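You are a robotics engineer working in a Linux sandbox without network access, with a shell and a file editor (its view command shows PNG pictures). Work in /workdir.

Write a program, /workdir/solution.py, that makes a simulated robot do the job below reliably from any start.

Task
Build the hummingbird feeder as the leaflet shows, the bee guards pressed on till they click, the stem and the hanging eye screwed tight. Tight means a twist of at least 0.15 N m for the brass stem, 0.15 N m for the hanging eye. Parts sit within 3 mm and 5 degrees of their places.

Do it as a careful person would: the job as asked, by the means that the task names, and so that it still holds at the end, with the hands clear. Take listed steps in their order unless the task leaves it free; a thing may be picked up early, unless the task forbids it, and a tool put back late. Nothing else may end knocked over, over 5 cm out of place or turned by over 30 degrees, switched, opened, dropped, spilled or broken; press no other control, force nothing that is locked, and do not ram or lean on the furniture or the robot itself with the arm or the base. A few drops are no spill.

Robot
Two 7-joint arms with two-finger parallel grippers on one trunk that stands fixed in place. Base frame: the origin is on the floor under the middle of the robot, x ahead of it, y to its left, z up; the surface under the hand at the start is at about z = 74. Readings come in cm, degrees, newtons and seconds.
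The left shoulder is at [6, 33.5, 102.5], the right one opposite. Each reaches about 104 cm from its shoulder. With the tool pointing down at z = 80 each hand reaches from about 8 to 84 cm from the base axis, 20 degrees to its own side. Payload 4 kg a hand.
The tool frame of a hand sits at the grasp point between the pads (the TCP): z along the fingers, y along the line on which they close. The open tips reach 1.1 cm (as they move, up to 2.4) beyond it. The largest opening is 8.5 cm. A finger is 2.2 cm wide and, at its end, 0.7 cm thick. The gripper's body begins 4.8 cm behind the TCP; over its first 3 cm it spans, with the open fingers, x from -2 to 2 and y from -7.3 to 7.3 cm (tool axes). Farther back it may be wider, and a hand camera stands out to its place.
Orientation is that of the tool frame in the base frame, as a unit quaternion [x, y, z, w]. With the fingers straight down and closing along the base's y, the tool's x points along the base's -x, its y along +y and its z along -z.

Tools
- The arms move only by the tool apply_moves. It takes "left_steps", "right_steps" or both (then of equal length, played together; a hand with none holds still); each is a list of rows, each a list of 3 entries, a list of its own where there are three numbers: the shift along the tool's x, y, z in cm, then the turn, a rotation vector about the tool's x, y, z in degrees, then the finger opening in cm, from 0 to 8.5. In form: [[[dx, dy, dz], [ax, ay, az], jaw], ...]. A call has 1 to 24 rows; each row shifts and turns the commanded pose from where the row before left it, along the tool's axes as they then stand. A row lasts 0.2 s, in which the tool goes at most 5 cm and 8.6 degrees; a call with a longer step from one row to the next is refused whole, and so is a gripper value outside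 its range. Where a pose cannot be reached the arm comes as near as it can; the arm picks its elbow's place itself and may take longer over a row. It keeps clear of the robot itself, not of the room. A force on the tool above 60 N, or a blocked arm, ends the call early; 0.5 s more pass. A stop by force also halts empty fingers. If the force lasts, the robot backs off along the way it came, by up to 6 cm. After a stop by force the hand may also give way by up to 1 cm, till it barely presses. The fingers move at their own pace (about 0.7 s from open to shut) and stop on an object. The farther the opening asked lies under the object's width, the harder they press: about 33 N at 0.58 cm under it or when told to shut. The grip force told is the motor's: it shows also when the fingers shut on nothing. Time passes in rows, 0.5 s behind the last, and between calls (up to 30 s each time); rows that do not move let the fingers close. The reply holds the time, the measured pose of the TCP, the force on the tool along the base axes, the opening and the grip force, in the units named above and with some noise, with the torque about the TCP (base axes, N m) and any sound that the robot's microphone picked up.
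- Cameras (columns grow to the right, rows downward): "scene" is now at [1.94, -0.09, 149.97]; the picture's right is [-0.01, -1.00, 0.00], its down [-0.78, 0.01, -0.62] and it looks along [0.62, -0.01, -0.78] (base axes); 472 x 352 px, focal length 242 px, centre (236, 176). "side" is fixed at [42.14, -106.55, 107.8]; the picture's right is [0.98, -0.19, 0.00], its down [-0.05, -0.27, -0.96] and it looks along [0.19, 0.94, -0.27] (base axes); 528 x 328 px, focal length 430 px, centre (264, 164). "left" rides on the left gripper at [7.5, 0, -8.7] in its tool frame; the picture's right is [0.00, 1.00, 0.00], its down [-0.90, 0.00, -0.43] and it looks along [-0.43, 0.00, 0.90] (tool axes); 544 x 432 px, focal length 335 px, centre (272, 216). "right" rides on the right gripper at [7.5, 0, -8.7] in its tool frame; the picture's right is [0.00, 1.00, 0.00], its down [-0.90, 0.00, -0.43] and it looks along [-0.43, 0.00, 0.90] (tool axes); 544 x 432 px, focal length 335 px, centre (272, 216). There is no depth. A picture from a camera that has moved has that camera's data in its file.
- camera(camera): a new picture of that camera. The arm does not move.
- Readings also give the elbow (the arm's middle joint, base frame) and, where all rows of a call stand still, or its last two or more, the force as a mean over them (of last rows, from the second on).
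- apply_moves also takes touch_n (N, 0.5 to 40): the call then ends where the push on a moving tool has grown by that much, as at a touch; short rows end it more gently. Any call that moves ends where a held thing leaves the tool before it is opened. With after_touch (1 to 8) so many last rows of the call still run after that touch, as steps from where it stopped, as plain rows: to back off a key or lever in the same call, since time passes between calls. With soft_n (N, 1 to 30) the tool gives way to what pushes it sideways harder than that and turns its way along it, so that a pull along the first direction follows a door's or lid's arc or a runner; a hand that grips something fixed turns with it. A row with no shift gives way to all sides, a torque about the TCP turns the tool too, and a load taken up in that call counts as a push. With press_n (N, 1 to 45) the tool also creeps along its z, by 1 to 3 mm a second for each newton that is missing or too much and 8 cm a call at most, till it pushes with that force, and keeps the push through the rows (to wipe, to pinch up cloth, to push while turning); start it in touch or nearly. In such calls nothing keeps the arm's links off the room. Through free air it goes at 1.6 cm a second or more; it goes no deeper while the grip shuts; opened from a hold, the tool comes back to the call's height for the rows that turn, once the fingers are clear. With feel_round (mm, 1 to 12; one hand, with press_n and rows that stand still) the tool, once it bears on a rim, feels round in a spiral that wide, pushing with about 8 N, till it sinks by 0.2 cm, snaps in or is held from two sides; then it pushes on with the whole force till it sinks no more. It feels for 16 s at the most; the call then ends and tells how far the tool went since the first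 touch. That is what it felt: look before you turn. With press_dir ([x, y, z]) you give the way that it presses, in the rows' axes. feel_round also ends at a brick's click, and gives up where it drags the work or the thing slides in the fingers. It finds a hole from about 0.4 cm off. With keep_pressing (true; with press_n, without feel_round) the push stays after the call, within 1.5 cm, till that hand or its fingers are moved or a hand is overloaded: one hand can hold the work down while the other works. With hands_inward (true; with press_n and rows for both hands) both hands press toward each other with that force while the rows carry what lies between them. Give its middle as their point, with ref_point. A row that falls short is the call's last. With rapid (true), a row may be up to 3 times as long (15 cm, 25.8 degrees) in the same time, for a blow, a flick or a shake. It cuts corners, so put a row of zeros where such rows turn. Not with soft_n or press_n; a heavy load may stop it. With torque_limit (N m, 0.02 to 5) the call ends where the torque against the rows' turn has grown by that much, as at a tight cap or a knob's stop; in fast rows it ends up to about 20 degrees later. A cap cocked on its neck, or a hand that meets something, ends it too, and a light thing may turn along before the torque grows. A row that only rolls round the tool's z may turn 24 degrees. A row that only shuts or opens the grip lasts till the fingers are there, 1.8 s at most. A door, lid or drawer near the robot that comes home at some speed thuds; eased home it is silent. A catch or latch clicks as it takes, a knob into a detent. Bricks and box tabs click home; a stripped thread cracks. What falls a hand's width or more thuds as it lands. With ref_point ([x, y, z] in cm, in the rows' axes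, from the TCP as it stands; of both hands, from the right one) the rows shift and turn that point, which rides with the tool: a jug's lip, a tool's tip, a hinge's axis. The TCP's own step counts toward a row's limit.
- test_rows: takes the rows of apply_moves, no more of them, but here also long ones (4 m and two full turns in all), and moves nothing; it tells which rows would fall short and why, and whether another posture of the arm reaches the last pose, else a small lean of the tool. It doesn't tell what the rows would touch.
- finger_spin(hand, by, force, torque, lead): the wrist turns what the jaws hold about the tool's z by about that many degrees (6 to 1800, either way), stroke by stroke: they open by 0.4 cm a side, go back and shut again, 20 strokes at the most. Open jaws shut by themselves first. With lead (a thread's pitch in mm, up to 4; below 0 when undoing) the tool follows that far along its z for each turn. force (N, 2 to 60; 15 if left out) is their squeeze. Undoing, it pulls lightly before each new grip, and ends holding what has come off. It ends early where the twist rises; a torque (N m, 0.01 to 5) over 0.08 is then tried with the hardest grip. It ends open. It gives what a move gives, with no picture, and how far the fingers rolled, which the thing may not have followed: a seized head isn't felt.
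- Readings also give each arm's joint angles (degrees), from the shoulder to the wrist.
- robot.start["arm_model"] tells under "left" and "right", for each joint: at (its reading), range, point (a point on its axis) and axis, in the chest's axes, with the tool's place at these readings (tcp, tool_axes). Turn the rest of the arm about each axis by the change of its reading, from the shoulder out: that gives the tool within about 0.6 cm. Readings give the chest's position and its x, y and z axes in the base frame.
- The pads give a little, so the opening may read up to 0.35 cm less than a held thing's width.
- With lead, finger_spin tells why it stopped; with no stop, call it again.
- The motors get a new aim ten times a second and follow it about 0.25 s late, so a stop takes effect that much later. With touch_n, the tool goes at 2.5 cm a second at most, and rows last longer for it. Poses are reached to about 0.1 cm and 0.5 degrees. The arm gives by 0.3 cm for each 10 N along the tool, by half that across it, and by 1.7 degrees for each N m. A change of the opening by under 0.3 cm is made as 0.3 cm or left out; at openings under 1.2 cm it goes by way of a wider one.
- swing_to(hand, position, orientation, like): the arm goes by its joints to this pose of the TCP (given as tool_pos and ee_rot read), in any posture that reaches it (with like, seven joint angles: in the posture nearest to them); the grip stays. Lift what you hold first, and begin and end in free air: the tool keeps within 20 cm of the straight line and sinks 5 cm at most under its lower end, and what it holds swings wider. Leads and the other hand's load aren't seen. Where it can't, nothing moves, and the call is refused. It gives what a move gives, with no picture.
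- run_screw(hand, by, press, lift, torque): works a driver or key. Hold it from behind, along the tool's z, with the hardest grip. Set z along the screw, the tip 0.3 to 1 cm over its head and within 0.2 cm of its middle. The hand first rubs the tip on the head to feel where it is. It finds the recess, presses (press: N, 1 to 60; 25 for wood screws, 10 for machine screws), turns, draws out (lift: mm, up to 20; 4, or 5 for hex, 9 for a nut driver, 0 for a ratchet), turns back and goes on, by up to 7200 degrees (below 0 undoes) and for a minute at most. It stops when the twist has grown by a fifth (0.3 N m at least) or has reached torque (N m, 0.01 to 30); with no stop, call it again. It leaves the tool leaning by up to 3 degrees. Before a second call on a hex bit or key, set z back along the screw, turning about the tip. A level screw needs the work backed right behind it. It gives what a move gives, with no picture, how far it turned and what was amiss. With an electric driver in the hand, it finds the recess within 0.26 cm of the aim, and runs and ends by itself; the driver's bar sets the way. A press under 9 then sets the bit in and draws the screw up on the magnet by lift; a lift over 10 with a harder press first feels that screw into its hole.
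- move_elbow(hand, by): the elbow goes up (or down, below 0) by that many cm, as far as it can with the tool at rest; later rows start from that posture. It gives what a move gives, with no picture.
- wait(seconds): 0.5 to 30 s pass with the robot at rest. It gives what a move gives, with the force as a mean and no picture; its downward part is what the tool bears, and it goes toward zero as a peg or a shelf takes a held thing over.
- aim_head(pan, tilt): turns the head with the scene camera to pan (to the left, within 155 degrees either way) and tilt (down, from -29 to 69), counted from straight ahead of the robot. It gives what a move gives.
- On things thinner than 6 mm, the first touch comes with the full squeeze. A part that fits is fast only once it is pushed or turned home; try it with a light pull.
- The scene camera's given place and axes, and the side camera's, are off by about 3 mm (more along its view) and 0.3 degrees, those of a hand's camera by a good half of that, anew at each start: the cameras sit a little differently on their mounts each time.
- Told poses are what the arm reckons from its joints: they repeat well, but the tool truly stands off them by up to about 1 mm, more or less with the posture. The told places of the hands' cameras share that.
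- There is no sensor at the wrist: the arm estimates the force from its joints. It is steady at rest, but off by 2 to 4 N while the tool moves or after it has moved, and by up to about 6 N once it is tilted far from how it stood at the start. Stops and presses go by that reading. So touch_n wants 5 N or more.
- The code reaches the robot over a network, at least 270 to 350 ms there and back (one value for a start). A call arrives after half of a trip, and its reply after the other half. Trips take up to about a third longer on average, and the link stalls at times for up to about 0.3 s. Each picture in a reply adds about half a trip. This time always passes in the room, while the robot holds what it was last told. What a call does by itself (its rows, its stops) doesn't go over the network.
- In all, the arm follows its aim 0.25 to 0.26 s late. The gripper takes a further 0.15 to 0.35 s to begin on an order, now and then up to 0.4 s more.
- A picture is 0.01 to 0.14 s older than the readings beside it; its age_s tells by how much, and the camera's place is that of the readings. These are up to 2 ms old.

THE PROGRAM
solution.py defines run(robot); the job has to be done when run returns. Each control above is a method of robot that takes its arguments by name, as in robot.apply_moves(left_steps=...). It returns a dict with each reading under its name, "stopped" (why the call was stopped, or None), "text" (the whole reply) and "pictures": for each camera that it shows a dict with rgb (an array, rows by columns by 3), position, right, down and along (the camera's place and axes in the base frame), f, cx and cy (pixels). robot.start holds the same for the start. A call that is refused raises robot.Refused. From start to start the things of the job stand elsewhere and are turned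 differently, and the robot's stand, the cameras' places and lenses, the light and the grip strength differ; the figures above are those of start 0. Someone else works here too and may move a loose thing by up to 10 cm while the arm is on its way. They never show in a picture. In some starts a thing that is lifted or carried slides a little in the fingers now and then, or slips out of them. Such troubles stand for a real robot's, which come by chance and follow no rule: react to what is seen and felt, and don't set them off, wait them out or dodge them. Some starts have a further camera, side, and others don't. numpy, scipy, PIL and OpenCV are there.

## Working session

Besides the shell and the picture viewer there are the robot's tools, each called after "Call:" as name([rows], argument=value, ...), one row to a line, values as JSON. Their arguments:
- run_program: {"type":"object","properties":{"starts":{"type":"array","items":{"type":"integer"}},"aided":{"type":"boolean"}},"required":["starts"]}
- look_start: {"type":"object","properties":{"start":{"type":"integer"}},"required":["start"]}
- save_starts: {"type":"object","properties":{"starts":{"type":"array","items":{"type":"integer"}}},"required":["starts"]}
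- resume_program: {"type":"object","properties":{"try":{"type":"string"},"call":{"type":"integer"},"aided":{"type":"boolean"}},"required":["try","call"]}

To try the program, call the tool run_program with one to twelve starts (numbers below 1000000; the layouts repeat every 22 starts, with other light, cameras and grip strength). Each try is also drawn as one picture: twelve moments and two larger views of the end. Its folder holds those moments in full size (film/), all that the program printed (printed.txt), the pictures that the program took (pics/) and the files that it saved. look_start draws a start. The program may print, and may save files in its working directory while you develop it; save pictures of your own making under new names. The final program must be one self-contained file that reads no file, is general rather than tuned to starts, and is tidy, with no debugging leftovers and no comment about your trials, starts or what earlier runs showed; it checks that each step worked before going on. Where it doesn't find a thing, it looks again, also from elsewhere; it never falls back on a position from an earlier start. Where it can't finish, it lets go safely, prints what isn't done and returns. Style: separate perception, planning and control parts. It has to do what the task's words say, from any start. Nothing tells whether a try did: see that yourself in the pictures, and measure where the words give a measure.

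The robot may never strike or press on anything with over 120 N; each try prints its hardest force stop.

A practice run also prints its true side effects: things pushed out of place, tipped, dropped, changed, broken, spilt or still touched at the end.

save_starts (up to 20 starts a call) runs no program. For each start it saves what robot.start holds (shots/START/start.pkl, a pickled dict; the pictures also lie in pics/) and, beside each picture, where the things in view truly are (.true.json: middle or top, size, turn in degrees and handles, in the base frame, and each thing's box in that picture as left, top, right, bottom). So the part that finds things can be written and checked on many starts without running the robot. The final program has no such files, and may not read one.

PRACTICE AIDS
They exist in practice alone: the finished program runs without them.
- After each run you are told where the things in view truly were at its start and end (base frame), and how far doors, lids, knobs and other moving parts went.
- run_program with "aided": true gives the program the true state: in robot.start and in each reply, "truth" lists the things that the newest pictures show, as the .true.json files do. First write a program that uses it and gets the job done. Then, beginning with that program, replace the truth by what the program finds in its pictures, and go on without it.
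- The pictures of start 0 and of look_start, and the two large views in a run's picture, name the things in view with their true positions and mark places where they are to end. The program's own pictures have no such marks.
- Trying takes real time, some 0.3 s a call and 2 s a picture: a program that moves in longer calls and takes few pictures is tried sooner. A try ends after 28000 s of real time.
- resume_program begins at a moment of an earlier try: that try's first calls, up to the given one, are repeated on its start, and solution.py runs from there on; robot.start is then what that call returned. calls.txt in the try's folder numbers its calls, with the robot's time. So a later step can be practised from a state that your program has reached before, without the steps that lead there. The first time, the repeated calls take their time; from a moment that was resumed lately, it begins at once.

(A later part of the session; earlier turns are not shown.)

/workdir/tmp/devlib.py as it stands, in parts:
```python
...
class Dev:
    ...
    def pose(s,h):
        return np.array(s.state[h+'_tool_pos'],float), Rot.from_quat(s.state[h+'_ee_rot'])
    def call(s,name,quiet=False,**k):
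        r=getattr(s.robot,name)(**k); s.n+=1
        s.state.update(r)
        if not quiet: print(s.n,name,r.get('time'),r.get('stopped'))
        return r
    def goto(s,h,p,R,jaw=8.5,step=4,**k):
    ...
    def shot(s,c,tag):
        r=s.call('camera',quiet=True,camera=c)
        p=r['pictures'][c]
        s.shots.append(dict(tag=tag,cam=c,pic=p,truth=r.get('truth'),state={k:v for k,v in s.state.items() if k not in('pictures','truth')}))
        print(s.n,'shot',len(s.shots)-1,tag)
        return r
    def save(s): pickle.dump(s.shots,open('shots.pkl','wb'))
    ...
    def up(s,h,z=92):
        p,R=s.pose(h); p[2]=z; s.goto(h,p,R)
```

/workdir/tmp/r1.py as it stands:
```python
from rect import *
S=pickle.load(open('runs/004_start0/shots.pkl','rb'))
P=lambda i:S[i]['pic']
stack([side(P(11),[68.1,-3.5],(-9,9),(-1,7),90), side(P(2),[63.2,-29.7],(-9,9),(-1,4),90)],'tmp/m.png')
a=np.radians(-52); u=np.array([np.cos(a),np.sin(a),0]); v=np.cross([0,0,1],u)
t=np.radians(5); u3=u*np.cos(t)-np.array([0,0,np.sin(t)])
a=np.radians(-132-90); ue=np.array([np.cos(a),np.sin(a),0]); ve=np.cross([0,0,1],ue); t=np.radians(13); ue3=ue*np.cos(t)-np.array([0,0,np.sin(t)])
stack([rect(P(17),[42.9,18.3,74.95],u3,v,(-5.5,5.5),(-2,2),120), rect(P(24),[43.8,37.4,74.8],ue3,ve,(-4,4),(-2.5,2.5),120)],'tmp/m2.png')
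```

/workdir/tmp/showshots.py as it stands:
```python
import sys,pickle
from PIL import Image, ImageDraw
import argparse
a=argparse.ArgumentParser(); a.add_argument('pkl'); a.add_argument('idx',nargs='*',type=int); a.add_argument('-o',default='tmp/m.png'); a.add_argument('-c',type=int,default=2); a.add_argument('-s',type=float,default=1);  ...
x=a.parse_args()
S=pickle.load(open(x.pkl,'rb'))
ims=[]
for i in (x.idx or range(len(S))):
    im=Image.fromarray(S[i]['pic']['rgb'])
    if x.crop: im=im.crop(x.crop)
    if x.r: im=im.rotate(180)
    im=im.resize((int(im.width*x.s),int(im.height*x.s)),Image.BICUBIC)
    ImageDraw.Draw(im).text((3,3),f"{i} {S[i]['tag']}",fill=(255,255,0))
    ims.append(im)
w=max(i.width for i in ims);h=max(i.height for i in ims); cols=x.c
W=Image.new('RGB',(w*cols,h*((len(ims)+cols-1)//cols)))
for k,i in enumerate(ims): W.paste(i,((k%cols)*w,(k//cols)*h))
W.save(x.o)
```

View /workdir/tmp/m.png

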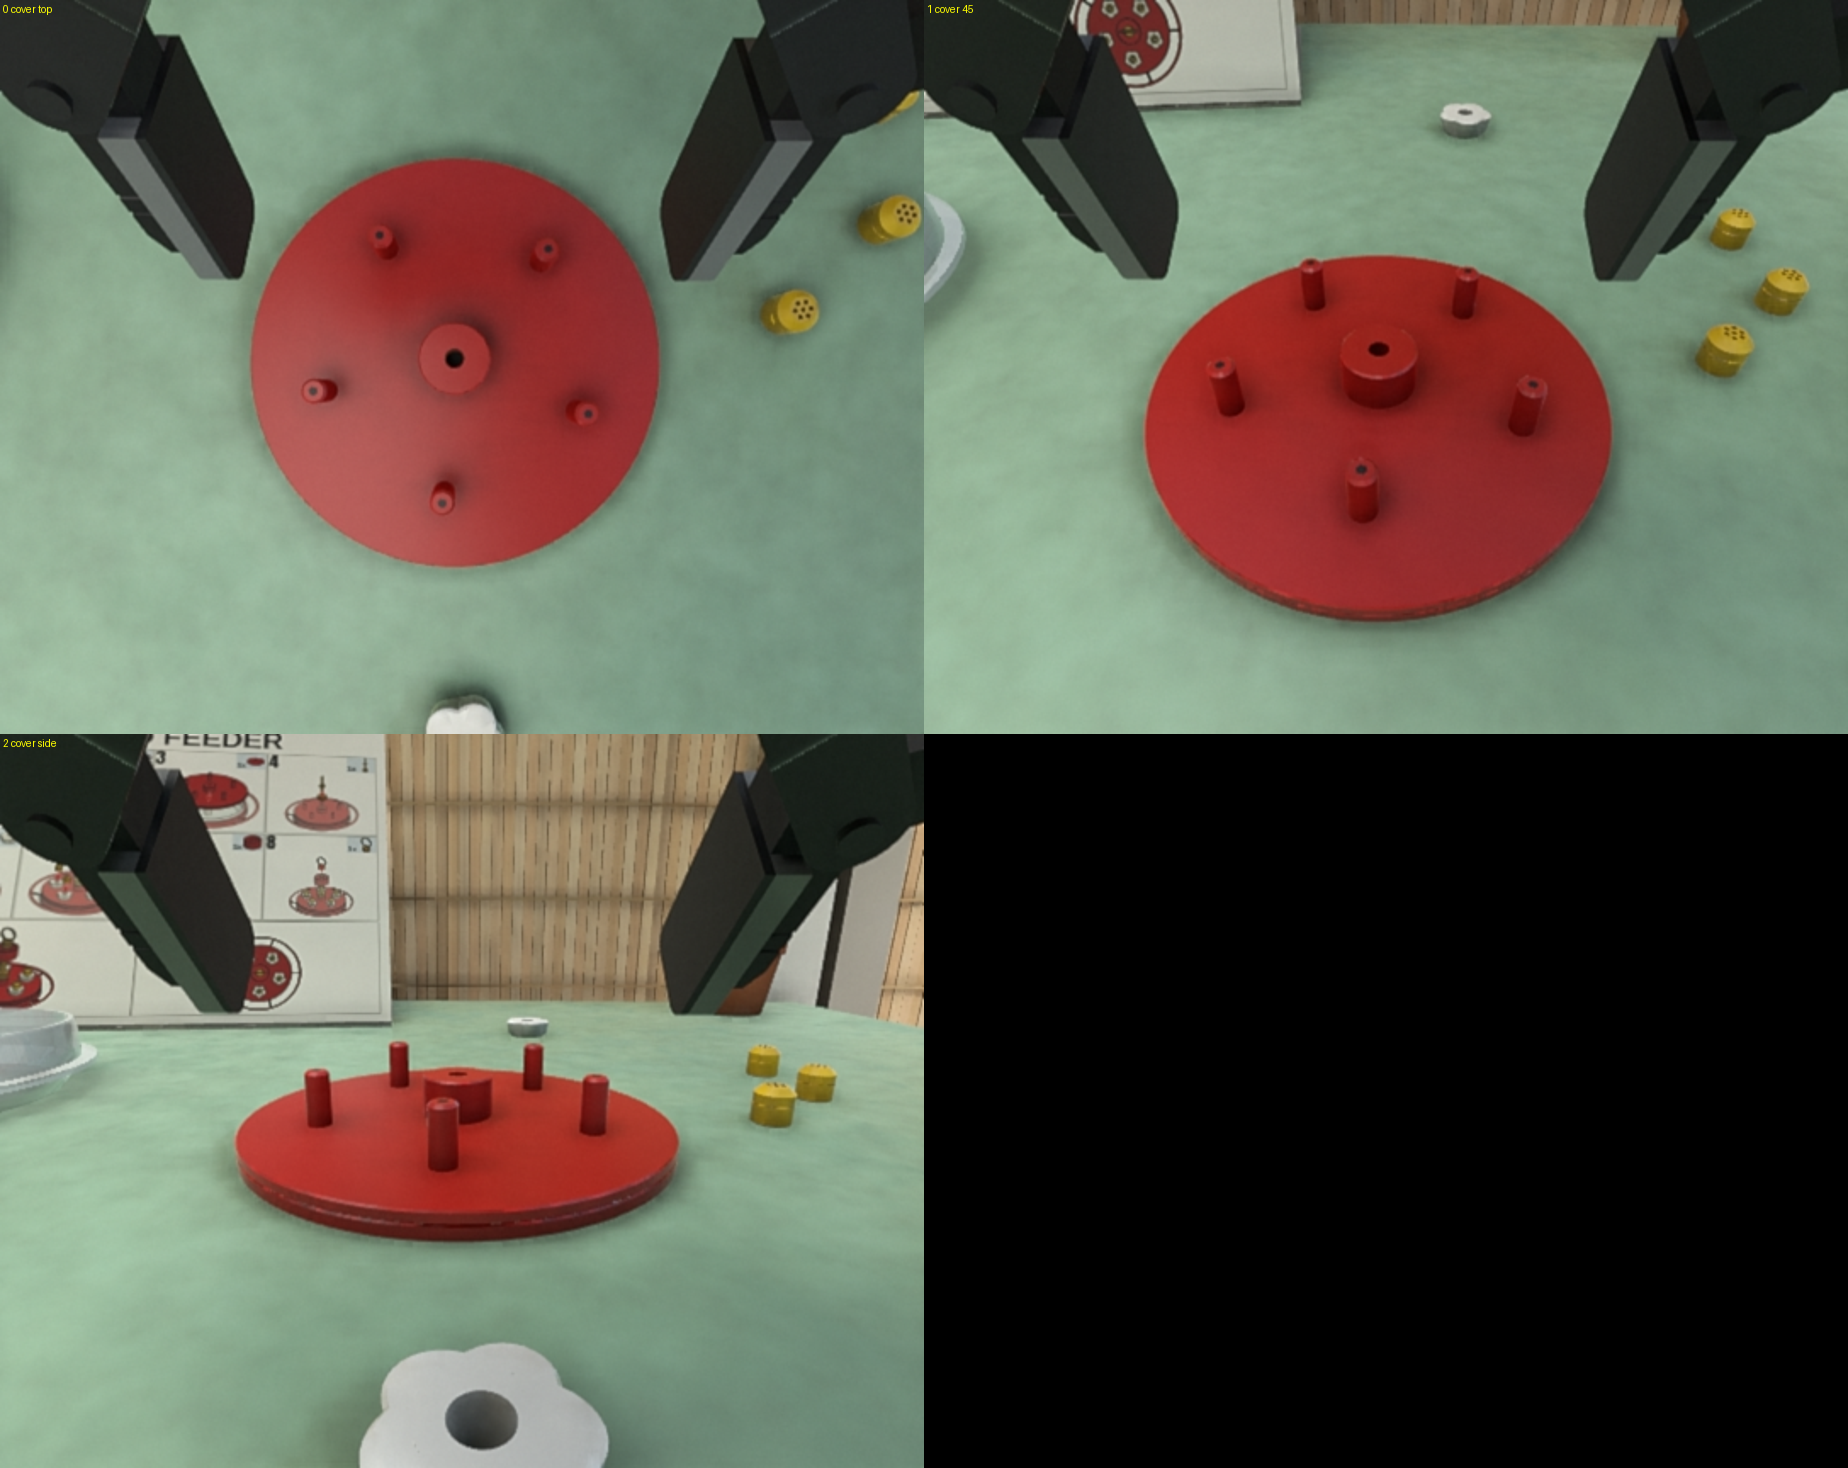

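View /workdir/tmp/m2.png

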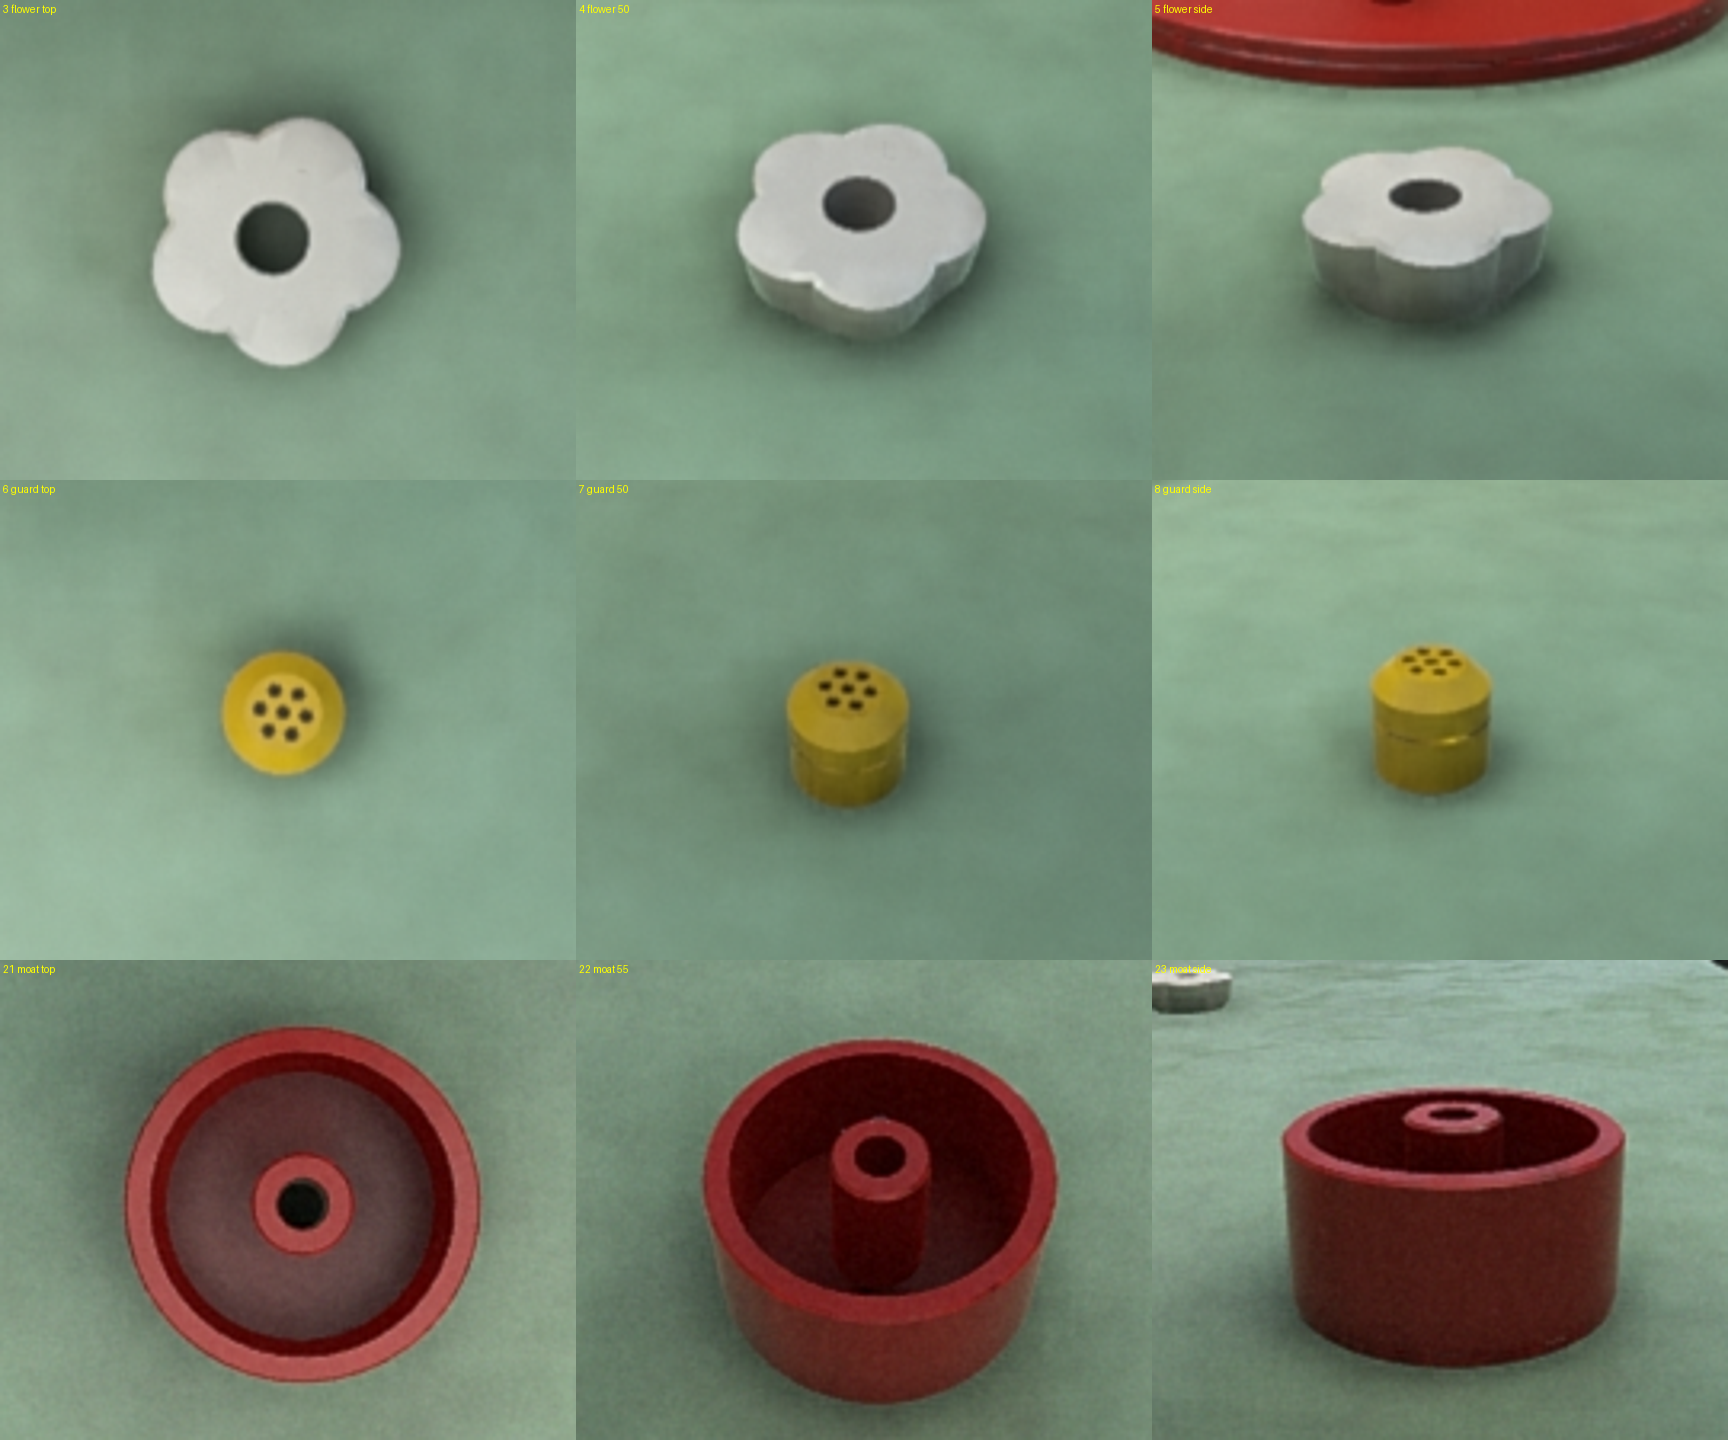

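```bash
cd /workdir; echo $PYTHONPATH; python3 tmp/r1.py && echo ok
```

```text
ok
```

View /workdir/tmp/m.png

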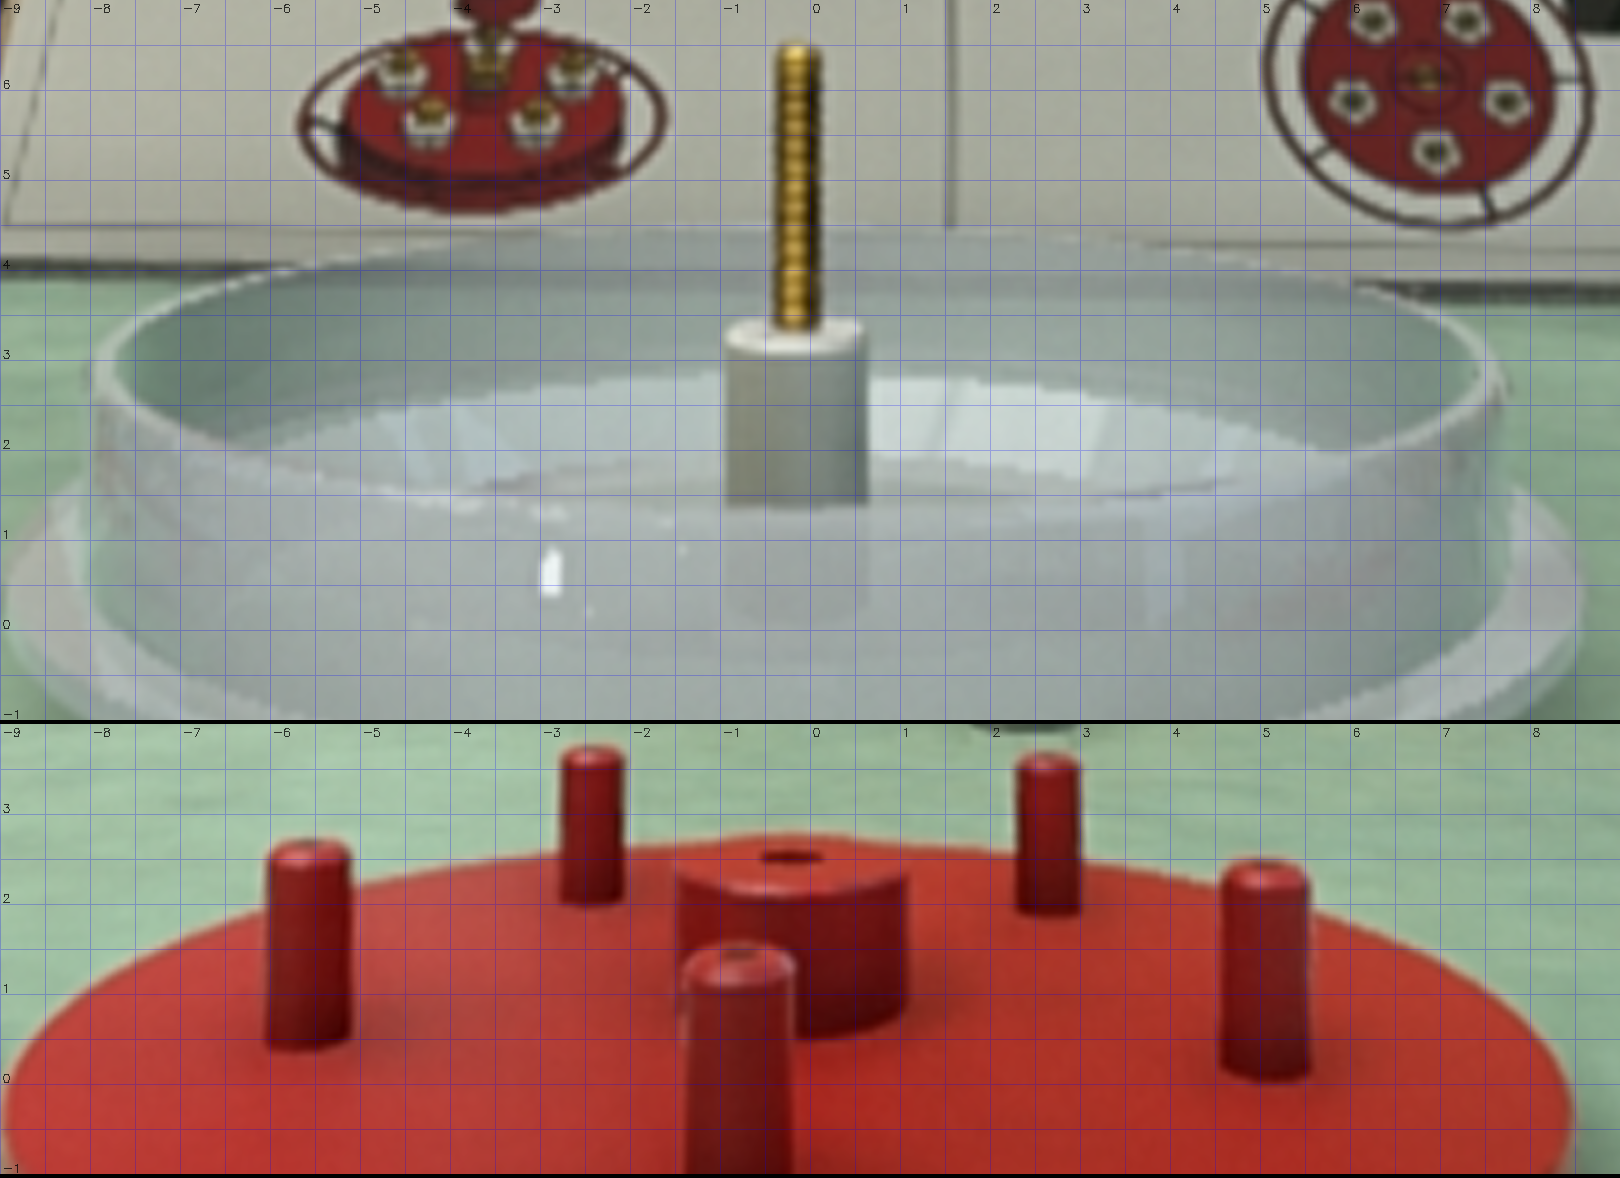

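View /workdir/tmp/m2.png

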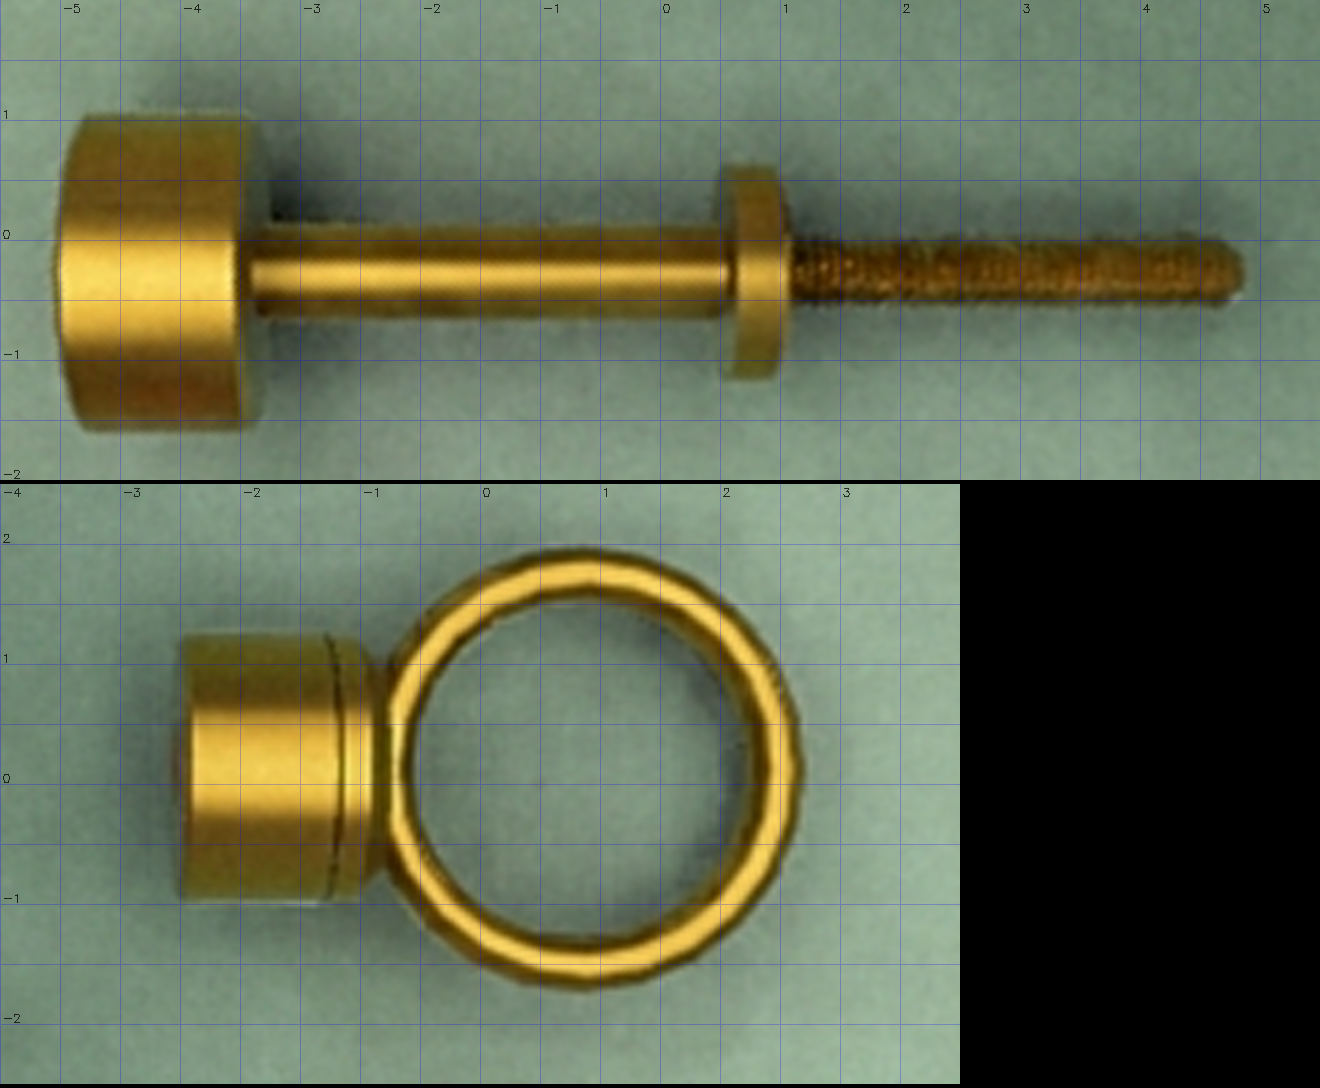

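```bash
cd /workdir; cat tmp/devlib.py > solution.py; cat >> solution.py <<'E'
def run(robot):
    d=Dev(robot)
    def mv(h,rows,**k):
        p0,R0=d.pose(h)
        r=d.call('apply_moves',quiet=True,**{h+'_steps':rows},**k)
        p,R=d.pose(h)
        print(d.n,r['time'],'rows',rows[0],len(rows),k,'-> d',np.round(R0.inv().apply(p-p0),2),np.round(np.degrees((R0.inv()*R).as_rotvec()),2),'p',p,'F',r[h+'_wrist_force'],r[h+'_moment'],'w',r[h+'_width'],r[h+'_grip_force'],r['stopped'])
        return r
    try:
        h='right'
        d.goto(h,[50,-15,90],D)
        for s in ([0,0,0],[0,0,0],[0.03,0,0],[0.03,0,0],[-0.03,0,0],[0,0.05,0],[0,-0.05,0],[0.1,0,0],[0,0,0.05],[0,0,1],[0,0,-1],[0,0,1],[0,0,-1],[2,0,0],[-2,0,0],[0,0,0]):
            mv(h,[[s,[0,0,0],8.5]])
        mv(h,[[[0,0,0],[0.3,0,0],8.5]]); mv(h,[[[0,0,0],[0,0.3,0],8.5]])
        mv(h,[[[0,0,0.2],[0,0,0],8.5]]*10); mv(h,[[[0,0,-0.2],[0,0,0],8.5]]*10)
        d.goto('left',[50,20,100],D)
        R=Rot.from_euler('z',-90,degrees=True)*Rot.from_euler('y',-64.5,degrees=True)*D
        d.goto('left',np.array([48,17,95])-R.apply([7.46,0,-8.77]),R)
        d.goto(h,[50,-15,90],D)
        d.shot('left','gripper side')
        d.goto(h,[50,-15,90],Rot.from_euler('z',-90,degrees=True)*D)
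        for j in (8.5,6,4,3,2,1.2,0):
            mv(h,[[[0,0,0],[0,0,0],j]])
            d.shot('left','gripper %g'%j); d.shot('right','own %g'%j)
        d.goto(h,[50,-15,90],D,jaw=0)
        d.shot('left','gripper side shut')
        d.goto('left',[45,30,100],D)
        d.goto(h,[52,-18,78],D,jaw=0)
        r=mv(h,[[[0,0,0.15],[0,0,0],0]]*20,touch_n=5); print(r['text'])
        r=mv(h,[[[0,0,0],[0,0,0],0]]*3)
        d.goto(h,[52,-18,78],D,jaw=3.0)
        r=mv(h,[[[0,0,0.15],[0,0,0],3]]*20,touch_n=5)
        d.goto(h,[52,-18,86],D,jaw=3.0)
        d.goto(h,[68.1,-3.5,86],D,jaw=3.2)
        d.goto(h,[68.1,-3.5,78],D,jaw=3.2)
        d.shot(h,'post')
        mv(h,[[[0,0,0],[0,0,0],0]])
        d.call('wait',seconds=1); print(d.state[h+'_wrist_force'])
        d.goto(h,[68.1,-3.5,81],D,jaw=0)
        d.call('wait',seconds=1); print(d.state[h+'_wrist_force'])
        d.goto(h,[54,-8,81],D,jaw=0)
        d.goto(h,[54,-8,78.5],D,jaw=0)
        r=mv(h,[[[0,0,0.1],[0,0,0],0]]*12,touch_n=5)
        mv(h,[[[0,0,0],[0,0,0],3.2]])
        d.up(h,90)
        r=d.shot('scene','moved'); print([t for t in r['truth'] if 'dish' in t['name']])
        print(robot.test_rows(right_steps=[[[-30,0,0],[0,0,0],3],[[0,0,0],[0,0,-90],3]]))
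    finally:
        d.save()
E
```

```text
(no output)
```

Call:
run_program(starts=[0], aided=true)

```text
start 0: the program ran to its end; ended at 95 s after 70 calls; force stops 0; side effects: none; picture: runs/005_start0/film.png
truly, at the start (base frame, cm): nectar dish middle [68.1, -3.5, 77.2], turned 57.0 degrees; perch ring middle [65.4, 23.5, 74.8], turned -76.0 degrees; feeder cover middle [63.2, -29.7, 75.4], turned -166.0 degrees; flower middle [47.5, 9.9, 74.6], turned 104.0 degrees; flower middle [86.9, -34.9, 74.6], turned 130.0 degrees; flower middle [63.2, -57.0, 74.6], turned 154.0 degrees; flower middle [44.2, -8.5, 74.6], turned 125.0 degrees; flower middle [48.7, -30.1, 74.6], turned -152.0 degrees; ant moat middle [34.6, 16.3, 75.4], turned 140.0 degrees; bee guard middle [73.7, -46.7, 74.8], turned 88.0 degrees; bee guard middle [46.8, -52.6, 74.8], turned 72.0 degrees; bee guard middle [68.8, -46.7, 74.8], turned 77.0 degrees; bee guard middle [65.1, -42.8, 74.8], turned -21.0 degrees; bee guard middle [46.0, -42.7, 74.8], turned 141.0 degrees; brass stem middle [42.9, 18.3, 75.0], turned -52.0 degrees; hanging eye middle [43.8, 37.4, 74.8], turned -132.0 degrees
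truly, at the end (base frame, cm): nectar dish middle [54.0, -8.0, 77.2], turned 57.0 degrees; perch ring middle [65.4, 23.5, 74.8], turned -76.0 degrees; feeder cover middle [63.2, -29.7, 75.4], turned -166.0 degrees; flower middle [47.5, 9.9, 74.6], turned 104.0 degrees; flower middle [86.9, -34.9, 74.6], turned 130.0 degrees; flower middle [63.2, -57.0, 74.6], turned 154.0 degrees; flower middle [44.2, -8.5, 74.6], turned 125.0 degrees; flower middle [48.7, -30.1, 74.6], turned -152.0 degrees; ant moat middle [34.6, 16.3, 75.4], turned 140.0 degrees; bee guard middle [73.7, -46.7, 74.8], turned 88.0 degrees; bee guard middle [46.8, -52.6, 74.8], turned 72.0 degrees; bee guard middle [68.8, -46.7, 74.8], turned 77.0 degrees; bee guard middle [65.1, -42.8, 74.8], turned -21.0 degrees; bee guard middle [46.0, -42.7, 74.8], turned 141.0 degrees; brass stem middle [42.9, 18.3, 75.0], turned -52.0 degrees; hanging eye middle [43.8, 37.4, 74.8], turned -132.0 degrees
None, 'text': 'right hand would fall short: row 1, 2 (row 1: joint 4 at its end (1 is at the shoulder); short by 11.2 cm and 0.0 degrees; no clear posture reaches the last pose from here)', 'right hand would fall short': 'row 1, 2 (row 1: joint 4 at its end (1 is at the shoulder); short by 11.2 cm and 0.0 degrees; no clear posture reaches the last pose from here)', 'truth': [{'name': 'nectar dish', 'centre': [54.0, -8.0, 77.2], 'size': [16.2, 16.2, 6.4], 'yaw': 57.0, 'tilt': 0, 'foot_top_z': [74.0, 80.4]}, {'name': 'perch ring', 'centre': [65.4, 23.5, 74.8], 'size': [21.2, 21.2, 1.7], 'yaw': -76.0, 'tilt': 0, 'foot_top_z': [74.0, 75.7]}, {'name': 'feeder cover', 'centre': [63.2, -29.7, 75.4], 'size': [15.9, 15.9, 2.9], 'yaw': -166.0, 'tilt': 0, 'foot_top_z': [74.0, 76.9]}, {'name': 'flower', 'centre': [47.5, 9.9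, 74.6], 'size': [3.0, 2.9, 1.2], 'yaw': 104.0, 'tilt': 0, 'foot_top_z': [74.0, 75.2]}, {'name': 'flower', 'centre': [86.9, -34.9, 74.6], 'size': [3.0, 2.9, 1.2], 'yaw': 130.0, 'tilt': 0, 'foot_top_z': [74.0, 75.2]}, {'name': 'flower', 'centre': [63.2, -57.0, 74.6], 'size': [3.0, 2.9, 1.2], 'yaw': 154.0, 'tilt': 0, 'foot_top_z': [74.0, 75.2]}, {'name': 'flower', 'centre': [44.2, -8.5, 74.6], 'size': [3.0, 2.9, 1.2], 'yaw': 125.0, 'tilt': 0, 'foot_top_z': [74.0, 75.2]}, {'name': 'flower', 'centre': [48.7, -30.1, 74.6], 'size': [3.0, 2.9, 1.2], 'yaw': -152.0, 'tilt': 0, 'foot_top_z': [74.0, 75.2]}, {'name': 'ant moat', 'centre': [34.6, 16.3, 75.4], 'size': [4.9, 4.9, 2.8], 'yaw': 140.0, 'tilt': 0, 'foot_top_z': [74.0, 76.8]}, {'name': 'bee guard', 'centre': [73.7, -46.7, 74.8], 'size': [1.6, 1.6, 1.6], 'yaw': 88.0, 'tilt': 0, 'foot_top_z': [74.0, 75.6]}, {'name': 'bee guard', 'centre': [46.8, -52.6, 74.8], 'size': [1.6, 1.6, 1.6], 'yaw': 72.0, 'tilt': 0, 'foot_top_z': [74.0, 75.6]}, {'name': 'bee guard', 'centre': [68.8, -46.7, 74.8], 'size': [1.6, 1.6, 1.6], 'yaw': 77.0, 'tilt': 0, 'foot_top_z': [74.0, 75.6]}, {'name': 'bee guard', 'centre': [65.1, -42.8, 74.8], 'size': [1.6, 1.6, 1.6], 'yaw': -21.0, 'tilt': 0, 'foot_top_z': [74.0, 75.6]}, {'name': 'bee guard', 'centre': [46.0, -42.7, 74.8], 'size': [1.6, 1.6, 1.6], 'yaw': 141.0, 'tilt': 0, 'foot_top_z': [74.0, 75.6]}, {'name': 'brass stem', 'centre': [42.9, 18.3, 75.0], 'size': [2.6, 2.6, 9.4], 'yaw': -52.0, 'tilt': 95, 'foot_top_z': [73.2, 76.7]}, {'name': 'hanging eye', 'centre': [43.8, 37.4, 74.8], 'size': [3.9, 2.2, 5.3], 'yaw': -132.0, 'tilt': 103, 'foot_top_z': [73.1, 76.5]}], 'pictures': {}}
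```

```bash
cd /workdir; grep -v shot runs/005_start0/printed.txt | cut -c1-260 | grep -v "^left_\|^chest\|^head"; python3 tmp/showshots.py runs/005_start0/shots.pkl 0 15 1 7 9 13 2 8 14 -r -s 1.15 -c 3
```

```text
1 goto right [ 50. -15.  90.] err [-0.02 -0.08 -0.01] [ 0.   -0.11  0.  ] None [-10.9, 43.7, -57.0, 92.2, 39.3, 66.1, 124.5] F [-1.3, -1.4, 1.2] w 8.51
2 4.4 rows [[0, 0, 0], [0, 0, 0], 8.5] 1 {} -> d [-0.01  0.06 -0.02] [0. 0. 0.] p [ 49.99 -15.02  90.01] F [-0.9, -1.4, 0.4] [0.17, -0.11, 0.04] w 8.51 0.1 None
3 5.4 rows [[0, 0, 0], [0, 0, 0], 8.5] 1 {} -> d [0.   0.04 0.01] [0. 0. 0.] p [ 49.99 -14.98  90.  ] F [-0.8, -1.2, 0.2] [0.19, -0.09, 0.07] w 8.51 0.1 None
4 6.6 rows [[0.03, 0, 0], [0, 0, 0], 8.5] 1 {} -> d [0. 0. 0.] [0. 0. 0.] p [ 49.99 -14.98  90.  ] F [-0.8, -1.3, 0.1] [0.2, -0.09, 0.07] w 8.51 0.0 None
5 7.6 rows [[0.03, 0, 0], [0, 0, 0], 8.5] 1 {} -> d [0. 0. 0.] [0. 0. 0.] p [ 49.99 -14.98  90.  ] F [-0.9, -1.4, 0.2] [0.22, -0.09, 0.07] w 8.51 0.0 None
6 8.7 rows [[-0.03, 0, 0], [0, 0, 0], 8.5] 1 {} -> d [0. 0. 0.] [0. 0. 0.] p [ 49.99 -14.98  90.  ] F [-0.9, -1.1, 0.1] [0.18, -0.11, 0.07] w 8.51 0.1 None
7 9.8 rows [[0, 0.05, 0], [0, 0, 0], 8.5] 1 {} -> d [0. 0. 0.] [0. 0. 0.] p [ 49.99 -14.98  90.  ] F [-0.9, -1.2, 0.2] [0.19, -0.1, 0.08] w 8.51 0.1 None
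8 10.9 rows [[0, -0.05, 0], [0, 0, 0], 8.5] 1 {} -> d [0. 0. 0.] [0. 0. 0.] p [ 49.99 -14.98  90.  ] F [-0.9, -1.2, 0.1] [0.19, -0.09, 0.08] w 8.51 0.0 None
9 11.9 rows [[0.1, 0, 0], [0, 0, 0], 8.5] 1 {} -> d [ 0.11 -0.01  0.01] [0. 0. 0.] p [ 49.88 -14.99  89.99] F [-0.7, -1.2, -0.1] [0.37, 0.12, -0.02] w 8.51 0.1 None
10 12.9 rows [[0, 0, 0.05], [0, 0, 0], 8.5] 1 {} -> d [-0.01  0.   -0.01] [0. 0. 0.] p [ 49.89 -14.99  90.  ] F [-0.7, -1.3, -0.2] [0.39, 0.11, -0.03] w 8.51 0.0 None
11 14.0 rows [[0, 0, 1], [0, 0, 0], 8.5] 1 {} -> d [-0.02  0.01  1.07] [0.   0.11 0.  ] p [ 49.91 -14.98  88.93] F [-0.8, -0.6, 0.0] [0.02, -0.15, 0.03] w 8.51 0.0 None
12 15.0 rows [[0, 0, -1], [0, 0, 0], 8.5] 1 {} -> d [ 0.08 -0.01 -1.02] [ 0.   -0.11  0.  ] p [ 49.83 -14.99  89.95] F [-0.8, -1.2, 0.8] [0.21, -0.34, 0.02] w 8.51 0.1 None
13 16.0 rows [[0, 0, 1], [0, 0, 0], 8.5] 1 {} -> d [-0.04  0.    1.01] [0.   0.11 0.  ] p [ 49.87 -14.99  88.94] F [-1.0, -0.4, 1.7] [0.02, -0.18, 0.11] w 8.51 0.1 None
14 17.0 rows [[0, 0, -1], [0, 0, 0], 8.5] 1 {} -> d [ 0.03 -0.03 -1.01] [ 0.   -0.11  0.  ] p [ 49.84 -15.02  89.95] F [0.0, -0.4, -0.3] [0.07, 0.14, 0.0] w 8.51 0.1 None
15 18.1 rows [[2, 0, 0], [0, 0, 0], 8.5] 1 {} -> d [ 1.95 -0.02 -0.01] [ 0.   -0.11  0.  ] p [ 47.89 -15.04  89.96] F [-0.5, -1.8, 0.0] [0.33, 0.02, 0.03] w 8.51 0.1 None
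16 19.1 rows [[-2, 0, 0], [0, 0, 0], 8.5] 1 {} -> d [-2.    0.05 -0.03] [-0.11  0.34  0.  ] p [ 49.89 -14.99  90.  ] F [-1.7, -1.7, 2.0] [0.03, -0.17, -0.1] w 8.51 0.1 None
17 20.1 rows [[0, 0, 0], [0, 0, 0], 8.5] 1 {} -> d [ 0.02 -0.05 -0.  ] [ 0.11 -0.23 -0.  ] p [ 49.87 -15.04  90.  ] F [-2.0, -1.7, 2.3] [0.02, -0.16, -0.12] w 8.51 0.2 None
18 21.2 rows [[0, 0, 0], [0.3, 0, 0], 8.5] 1 {} -> d [0. 0. 0.] [0. 0. 0.] p [ 49.87 -15.04  90.  ] F [-2.0, -1.5, 2.3] [-0.01, -0.16, -0.12] w 8.51 0.0 None
19 22.2 rows [[0, 0, 0], [0, 0.3, 0], 8.5] 1 {} -> d [-0.01  0.    0.  ] [ 0.46  0.57 -0.  ] p [ 49.88 -15.04  90.  ] F [-2.3, -1.5, 0.0] [0.08, -0.44, -0.11] w 8.51 0.1 None
20 25.1 rows [[0, 0, 0.2], [0, 0, 0], 8.5] 10 {} -> d [-0.01  0.02  2.08] [0. 0. 0.] p [ 49.87 -15.04  87.92] F [-0.9, -1.7, 1.7] [0.25, -0.27, -0.22] w 8.51 0.0 None
21 27.9 rows [[0, 0, -0.2], [0, 0, 0], 8.5] 10 {} -> d [-0.    0.01 -2.01] [0. 0. 0.] p [ 49.89 -15.01  89.93] F [0.1, -0.8, -1.6] [0.01, -0.05, -0.19] w 8.51 0.1 None
22 goto left [ 50.  20. 100.] err [-0.01 -0.01  0.01] [0.11 0.   0.  ] None [-2.3, 25.3, -28.0, 85.9, 12.1, 71.8, 152.8] F [0.2, -0.1, -0.5] w 8.51
23 goto left [48.    5.87 97.96] err [0.35 1.87 0.2 ] [ -6.48   6.35 -10.42] None [-20.0, 112.4, -148.7, 113.2, 90.1, 93.4, 175.5] F [-0.3, 1.1, -0.5] w 8.51
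24 goto right [ 50. -15.  90.] err [-0.01 -0.03  0.02] [ 0.   -0.11  0.  ] None [-10.6, 43.5, -56.6, 92.2, 39.0, 66.0, 124.7] F [-0.4, -1.6, -0.2] w 8.51
26 goto right [ 50. -15.  90.] err [-0.02  0.02  0.06] [ 0.24  0.08 -0.08] None [0.5, 35.6, -34.3, 92.1, 22.2, 59.4, 48.8] F [-1.2, -0.6, -0.3] w 8.51
27 39.1 rows [[0, 0, 0], [0, 0, 0], 8.5] 1 {} -> d [-0.01  0.02  0.05] [ 0.   -0.   -0.24] p [ 50.   -14.99  90.01] F [-1.8, -0.8, -0.5] [0.34, -0.33, 0.12] w 8.51 0.1 None
30 41.7 rows [[0, 0, 0], [0, 0, 0], 6] 1 {} -> d [-0.    0.01 -0.02] [0.08 0.08 0.49] p [ 50.01 -14.99  90.03] F [-1.5, -1.0, -0.9] [0.24, -0.23, -0.05] w 6.04 0.0 None
33 44.1 rows [[0, 0, 0], [0, 0, 0], 4] 1 {} -> d [-0.    0.    0.01] [0. 0. 0.] p [ 50.01 -14.99  90.02] F [-1.6, -1.2, -0.8] [0.27, -0.24, -0.05] w 4.03 0.0 None
36 46.5 rows [[0, 0, 0], [0, 0, 0], 3] 1 {} -> d [0. 0. 0.] [0. 0. 0.] p [ 50.01 -14.99  90.02] F [-1.5, -1.2, -1.1] [0.27, -0.23, -0.05] w 3.04 0.0 None
39 49.0 rows [[0, 0, 0], [0, 0, 0], 2] 1 {} -> d [-0.   -0.01  0.  ] [0. 0. 0.] p [ 50.   -14.99  90.02] F [-1.5, -1.0, -0.9] [0.24, -0.23, -0.05] w 2.05 0.0 None
42 51.4 rows [[0, 0, 0], [0, 0, 0], 1.2] 1 {} -> d [0. 0. 0.] [0. 0. 0.] p [ 50.   -14.99  90.02] F [-1.5, -1.1, -1.1] [0.25, -0.23, -0.05] w 1.25 0.1 None
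45 53.7 rows [[0, 0, 0], [0, 0, 0], 0] 1 {} -> d [ 0.    0.01 -0.  ] [0. 0. 0.] p [ 50.01 -14.99  90.02] F [-1.3, -0.9, -0.9] [0.22, -0.19, -0.06] w 0.0 24.2 None
48 goto right [ 50. -15.  90.] err [0.01 0.01 0.05] [-0.11 -0.23 -0.23] None [-11.0, 43.8, -57.5, 92.2, 39.7, 66.2, 124.5] F [-0.6, -0.8, -0.3] w 0.0
50 goto left [ 45.  30. 100.] err [0.06 0.01 0.1 ] [-0.11  0.11  0.11] None [-42.0, 58.0, -106.2, 97.3, 55.7, 99.7, 117.1] F [-0.9, -1.6, -1.4] w 8.51
51 goto right [ 52. -18.  78.] err [-0.02 -0.06 -0.03] [0.   0.11 0.23] None [-10.5, 54.2, -48.6, 96.9, 49.5, 52.9, 121.5] F [-0.3, 0.1, 0.6] w 0.0
52 67.0 rows [[0, 0, 0.15], [0, 0, 0], 0] 20 {'touch_n': 5} -> d [-0.    0.02  1.57] [-0.   -0.11  0.11] p [ 51.98 -18.04  76.4 ] F [-0.1, -0.1, 1.3] [-0.1, 0.17, 0.07] w 0.0 24.0 stopped in row 14 (right hand): the force on the tool changed by as much as was 
time: 67.0
right_tool_pos: [51.98, -18.04, 76.4]
right_ee_rot: [0.003, 1.0, 0.0, 0.0]
right_wrist_force: [-0.1, -0.1, 1.3]
right_moment: [-0.1, 0.17, 0.07]
right_width: 0.0
right_grip_force: 24.0
right_joint angles: [-9.8, 55.5, -47.2, 97.4, 50.9, 51.1, 120.3]
right_elbow: [39.8, -39.61, 126.71]
right joints allow a turn about the tool's z of: [360.0, -70.0]
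stopped in row 14 (right hand): the force on the tool changed by as much as was asked; the commanded pose now lies on the row's line, as far along as the tool got
53 68.4 rows [[0, 0, 0], [0, 0, 0], 0] 3 {} -> d [-0.02  0.    0.  ] [0. 0. 0.] p [ 52.   -18.04  76.4 ] F [0.4, 0.2, 0.6] [-0.12, 0.18, 0.08] w 0.0 24.1 None
54 goto right [ 52. -18.  78.] err [-0.01 -0.01  0.01] [ 0.    0.   -0.23] None [-10.5, 54.1, -48.5, 96.9, 49.5, 52.9, 121.8] F [-0.9, -0.6, -0.8] w 3.0
55 73.3 rows [[0, 0, 0.15], [0, 0, 0], 3] 20 {'touch_n': 5} -> d [-0.03 -0.04  1.64] [0. 0. 0.] p [ 52.02 -18.05  76.37] F [-0.3, -0.1, 1.2] [0.04, -0.01, 0.05] w 3.0 0.1 stopped in row 13 (right hand): the force on the tool changed by as much as was asked; th
56 goto right [ 52. -18.  86.] err [-0.07  0.09  0.01] [ 0.   -0.11 -0.23] None [-13.0, 47.3, -54.1, 93.3, 42.4, 61.9, 126.9] F [-1.0, 0.4, -0.6] w 3.0
57 goto right [68.1 -3.5 86. ] err [ 0.08 -0.07 -0.14] [0.34 0.23 0.23] None [15.3, 69.3, -47.1, 32.5, 43.4, 87.8, 141.2] F [-0.6, -0.8, 1.6] w 3.27
58 goto right [68.1 -3.5 78. ] err [0.03 0.03 0.13] [-0.23 -0.11  0.23] None [13.6, 73.2, -45.5, 39.6, 44.2, 77.9, 138.5] F [-0.4, -0.7, 0.8] w 3.27
60 80.4 rows [[0, 0, 0], [0, 0, 0], 0] 1 {} -> d [ 0.   -0.02  0.07] [0. 0. 0.] p [68.13 -3.49 78.06] F [-0.3, -0.1, 0.9] [-0.04, -0.09, -0.13] w 1.58 32.4 None
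61 wait 82.2 None
[-0.2, 0.0, 1.1]
62 goto right [68.1 -3.5 81. ] err [ 0.03  0.02 -0.03] [-0.34 -0.11 -0.34] None [13.5, 71.7, -47.7, 38.0, 45.1, 81.3, 139.4] F [-0.9, -0.4, -0.2] w 1.58
63 wait 85.2 None
[-1.1, -0.5, -0.3]
64 goto right [54. -8. 81.] err [-0.06  0.    0.12] [0.   0.34 0.34] None [1.9, 56.1, -49.5, 82.9, 45.3, 62.4, 119.4] F [-0.4, -1.3, -1.7] w 1.58
65 goto right [54.  -8.  78.5] err [0.04 0.06 0.02] [ 0.   -0.34 -0.34] None [2.6, 58.0, -47.9, 84.2, 47.4, 59.0, 118.3] F [-1.6, -0.8, -2.5] w 1.58
66 90.4 rows [[0, 0, 0.1], [0, 0, 0], 0] 12 {'touch_n': 5} -> d [-0.06 -0.05  0.45] [-0.11  0.11  0.  ] p [54.1  -7.99 78.07] F [-1.3, -0.4, -0.3] [0.14, -0.18, 0.21] w 1.58 32.8 stopped in row 7 (right hand): the force on the tool changed by as much as was as
67 91.9 rows [[0, 0, 0], [0, 0, 0], 3.2] 1 {} -> d [-0.    0.01  0.  ] [ 0.57  0.   -0.  ] p [54.1  -7.98 78.07] F [-1.3, -0.9, 0.3] [0.13, -0.21, 0.11] w 3.2 0.0 None
68 goto right [54.1  -7.98 90.  ] err [-0.06 -0.06 -0.01] [-0.23 -0.   -0.11] None [1.2, 49.5, -52.9, 77.6, 39.9, 72.2, 124.2] F [0.3, -0.2, -0.9] w 8.51
[{'name': 'nectar dish', 'centre': [54.0, -8.0, 77.2], 'size': [16.2, 16.2, 6.4], 'yaw': 57.0, 'tilt': 0, 'foot_top_z': [74.0, 80.4]}]
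{'stopped': None, 'text': 'right hand would fall short: row 1, 2 (row 1: joint 4 at its end (1 is at the shoulder); short by 11.2 cm and 0.0 degrees; no clear posture reaches the last pose from here)', 'right hand would fall short': 'row 1, 2 (row 1: joint 4 a
```

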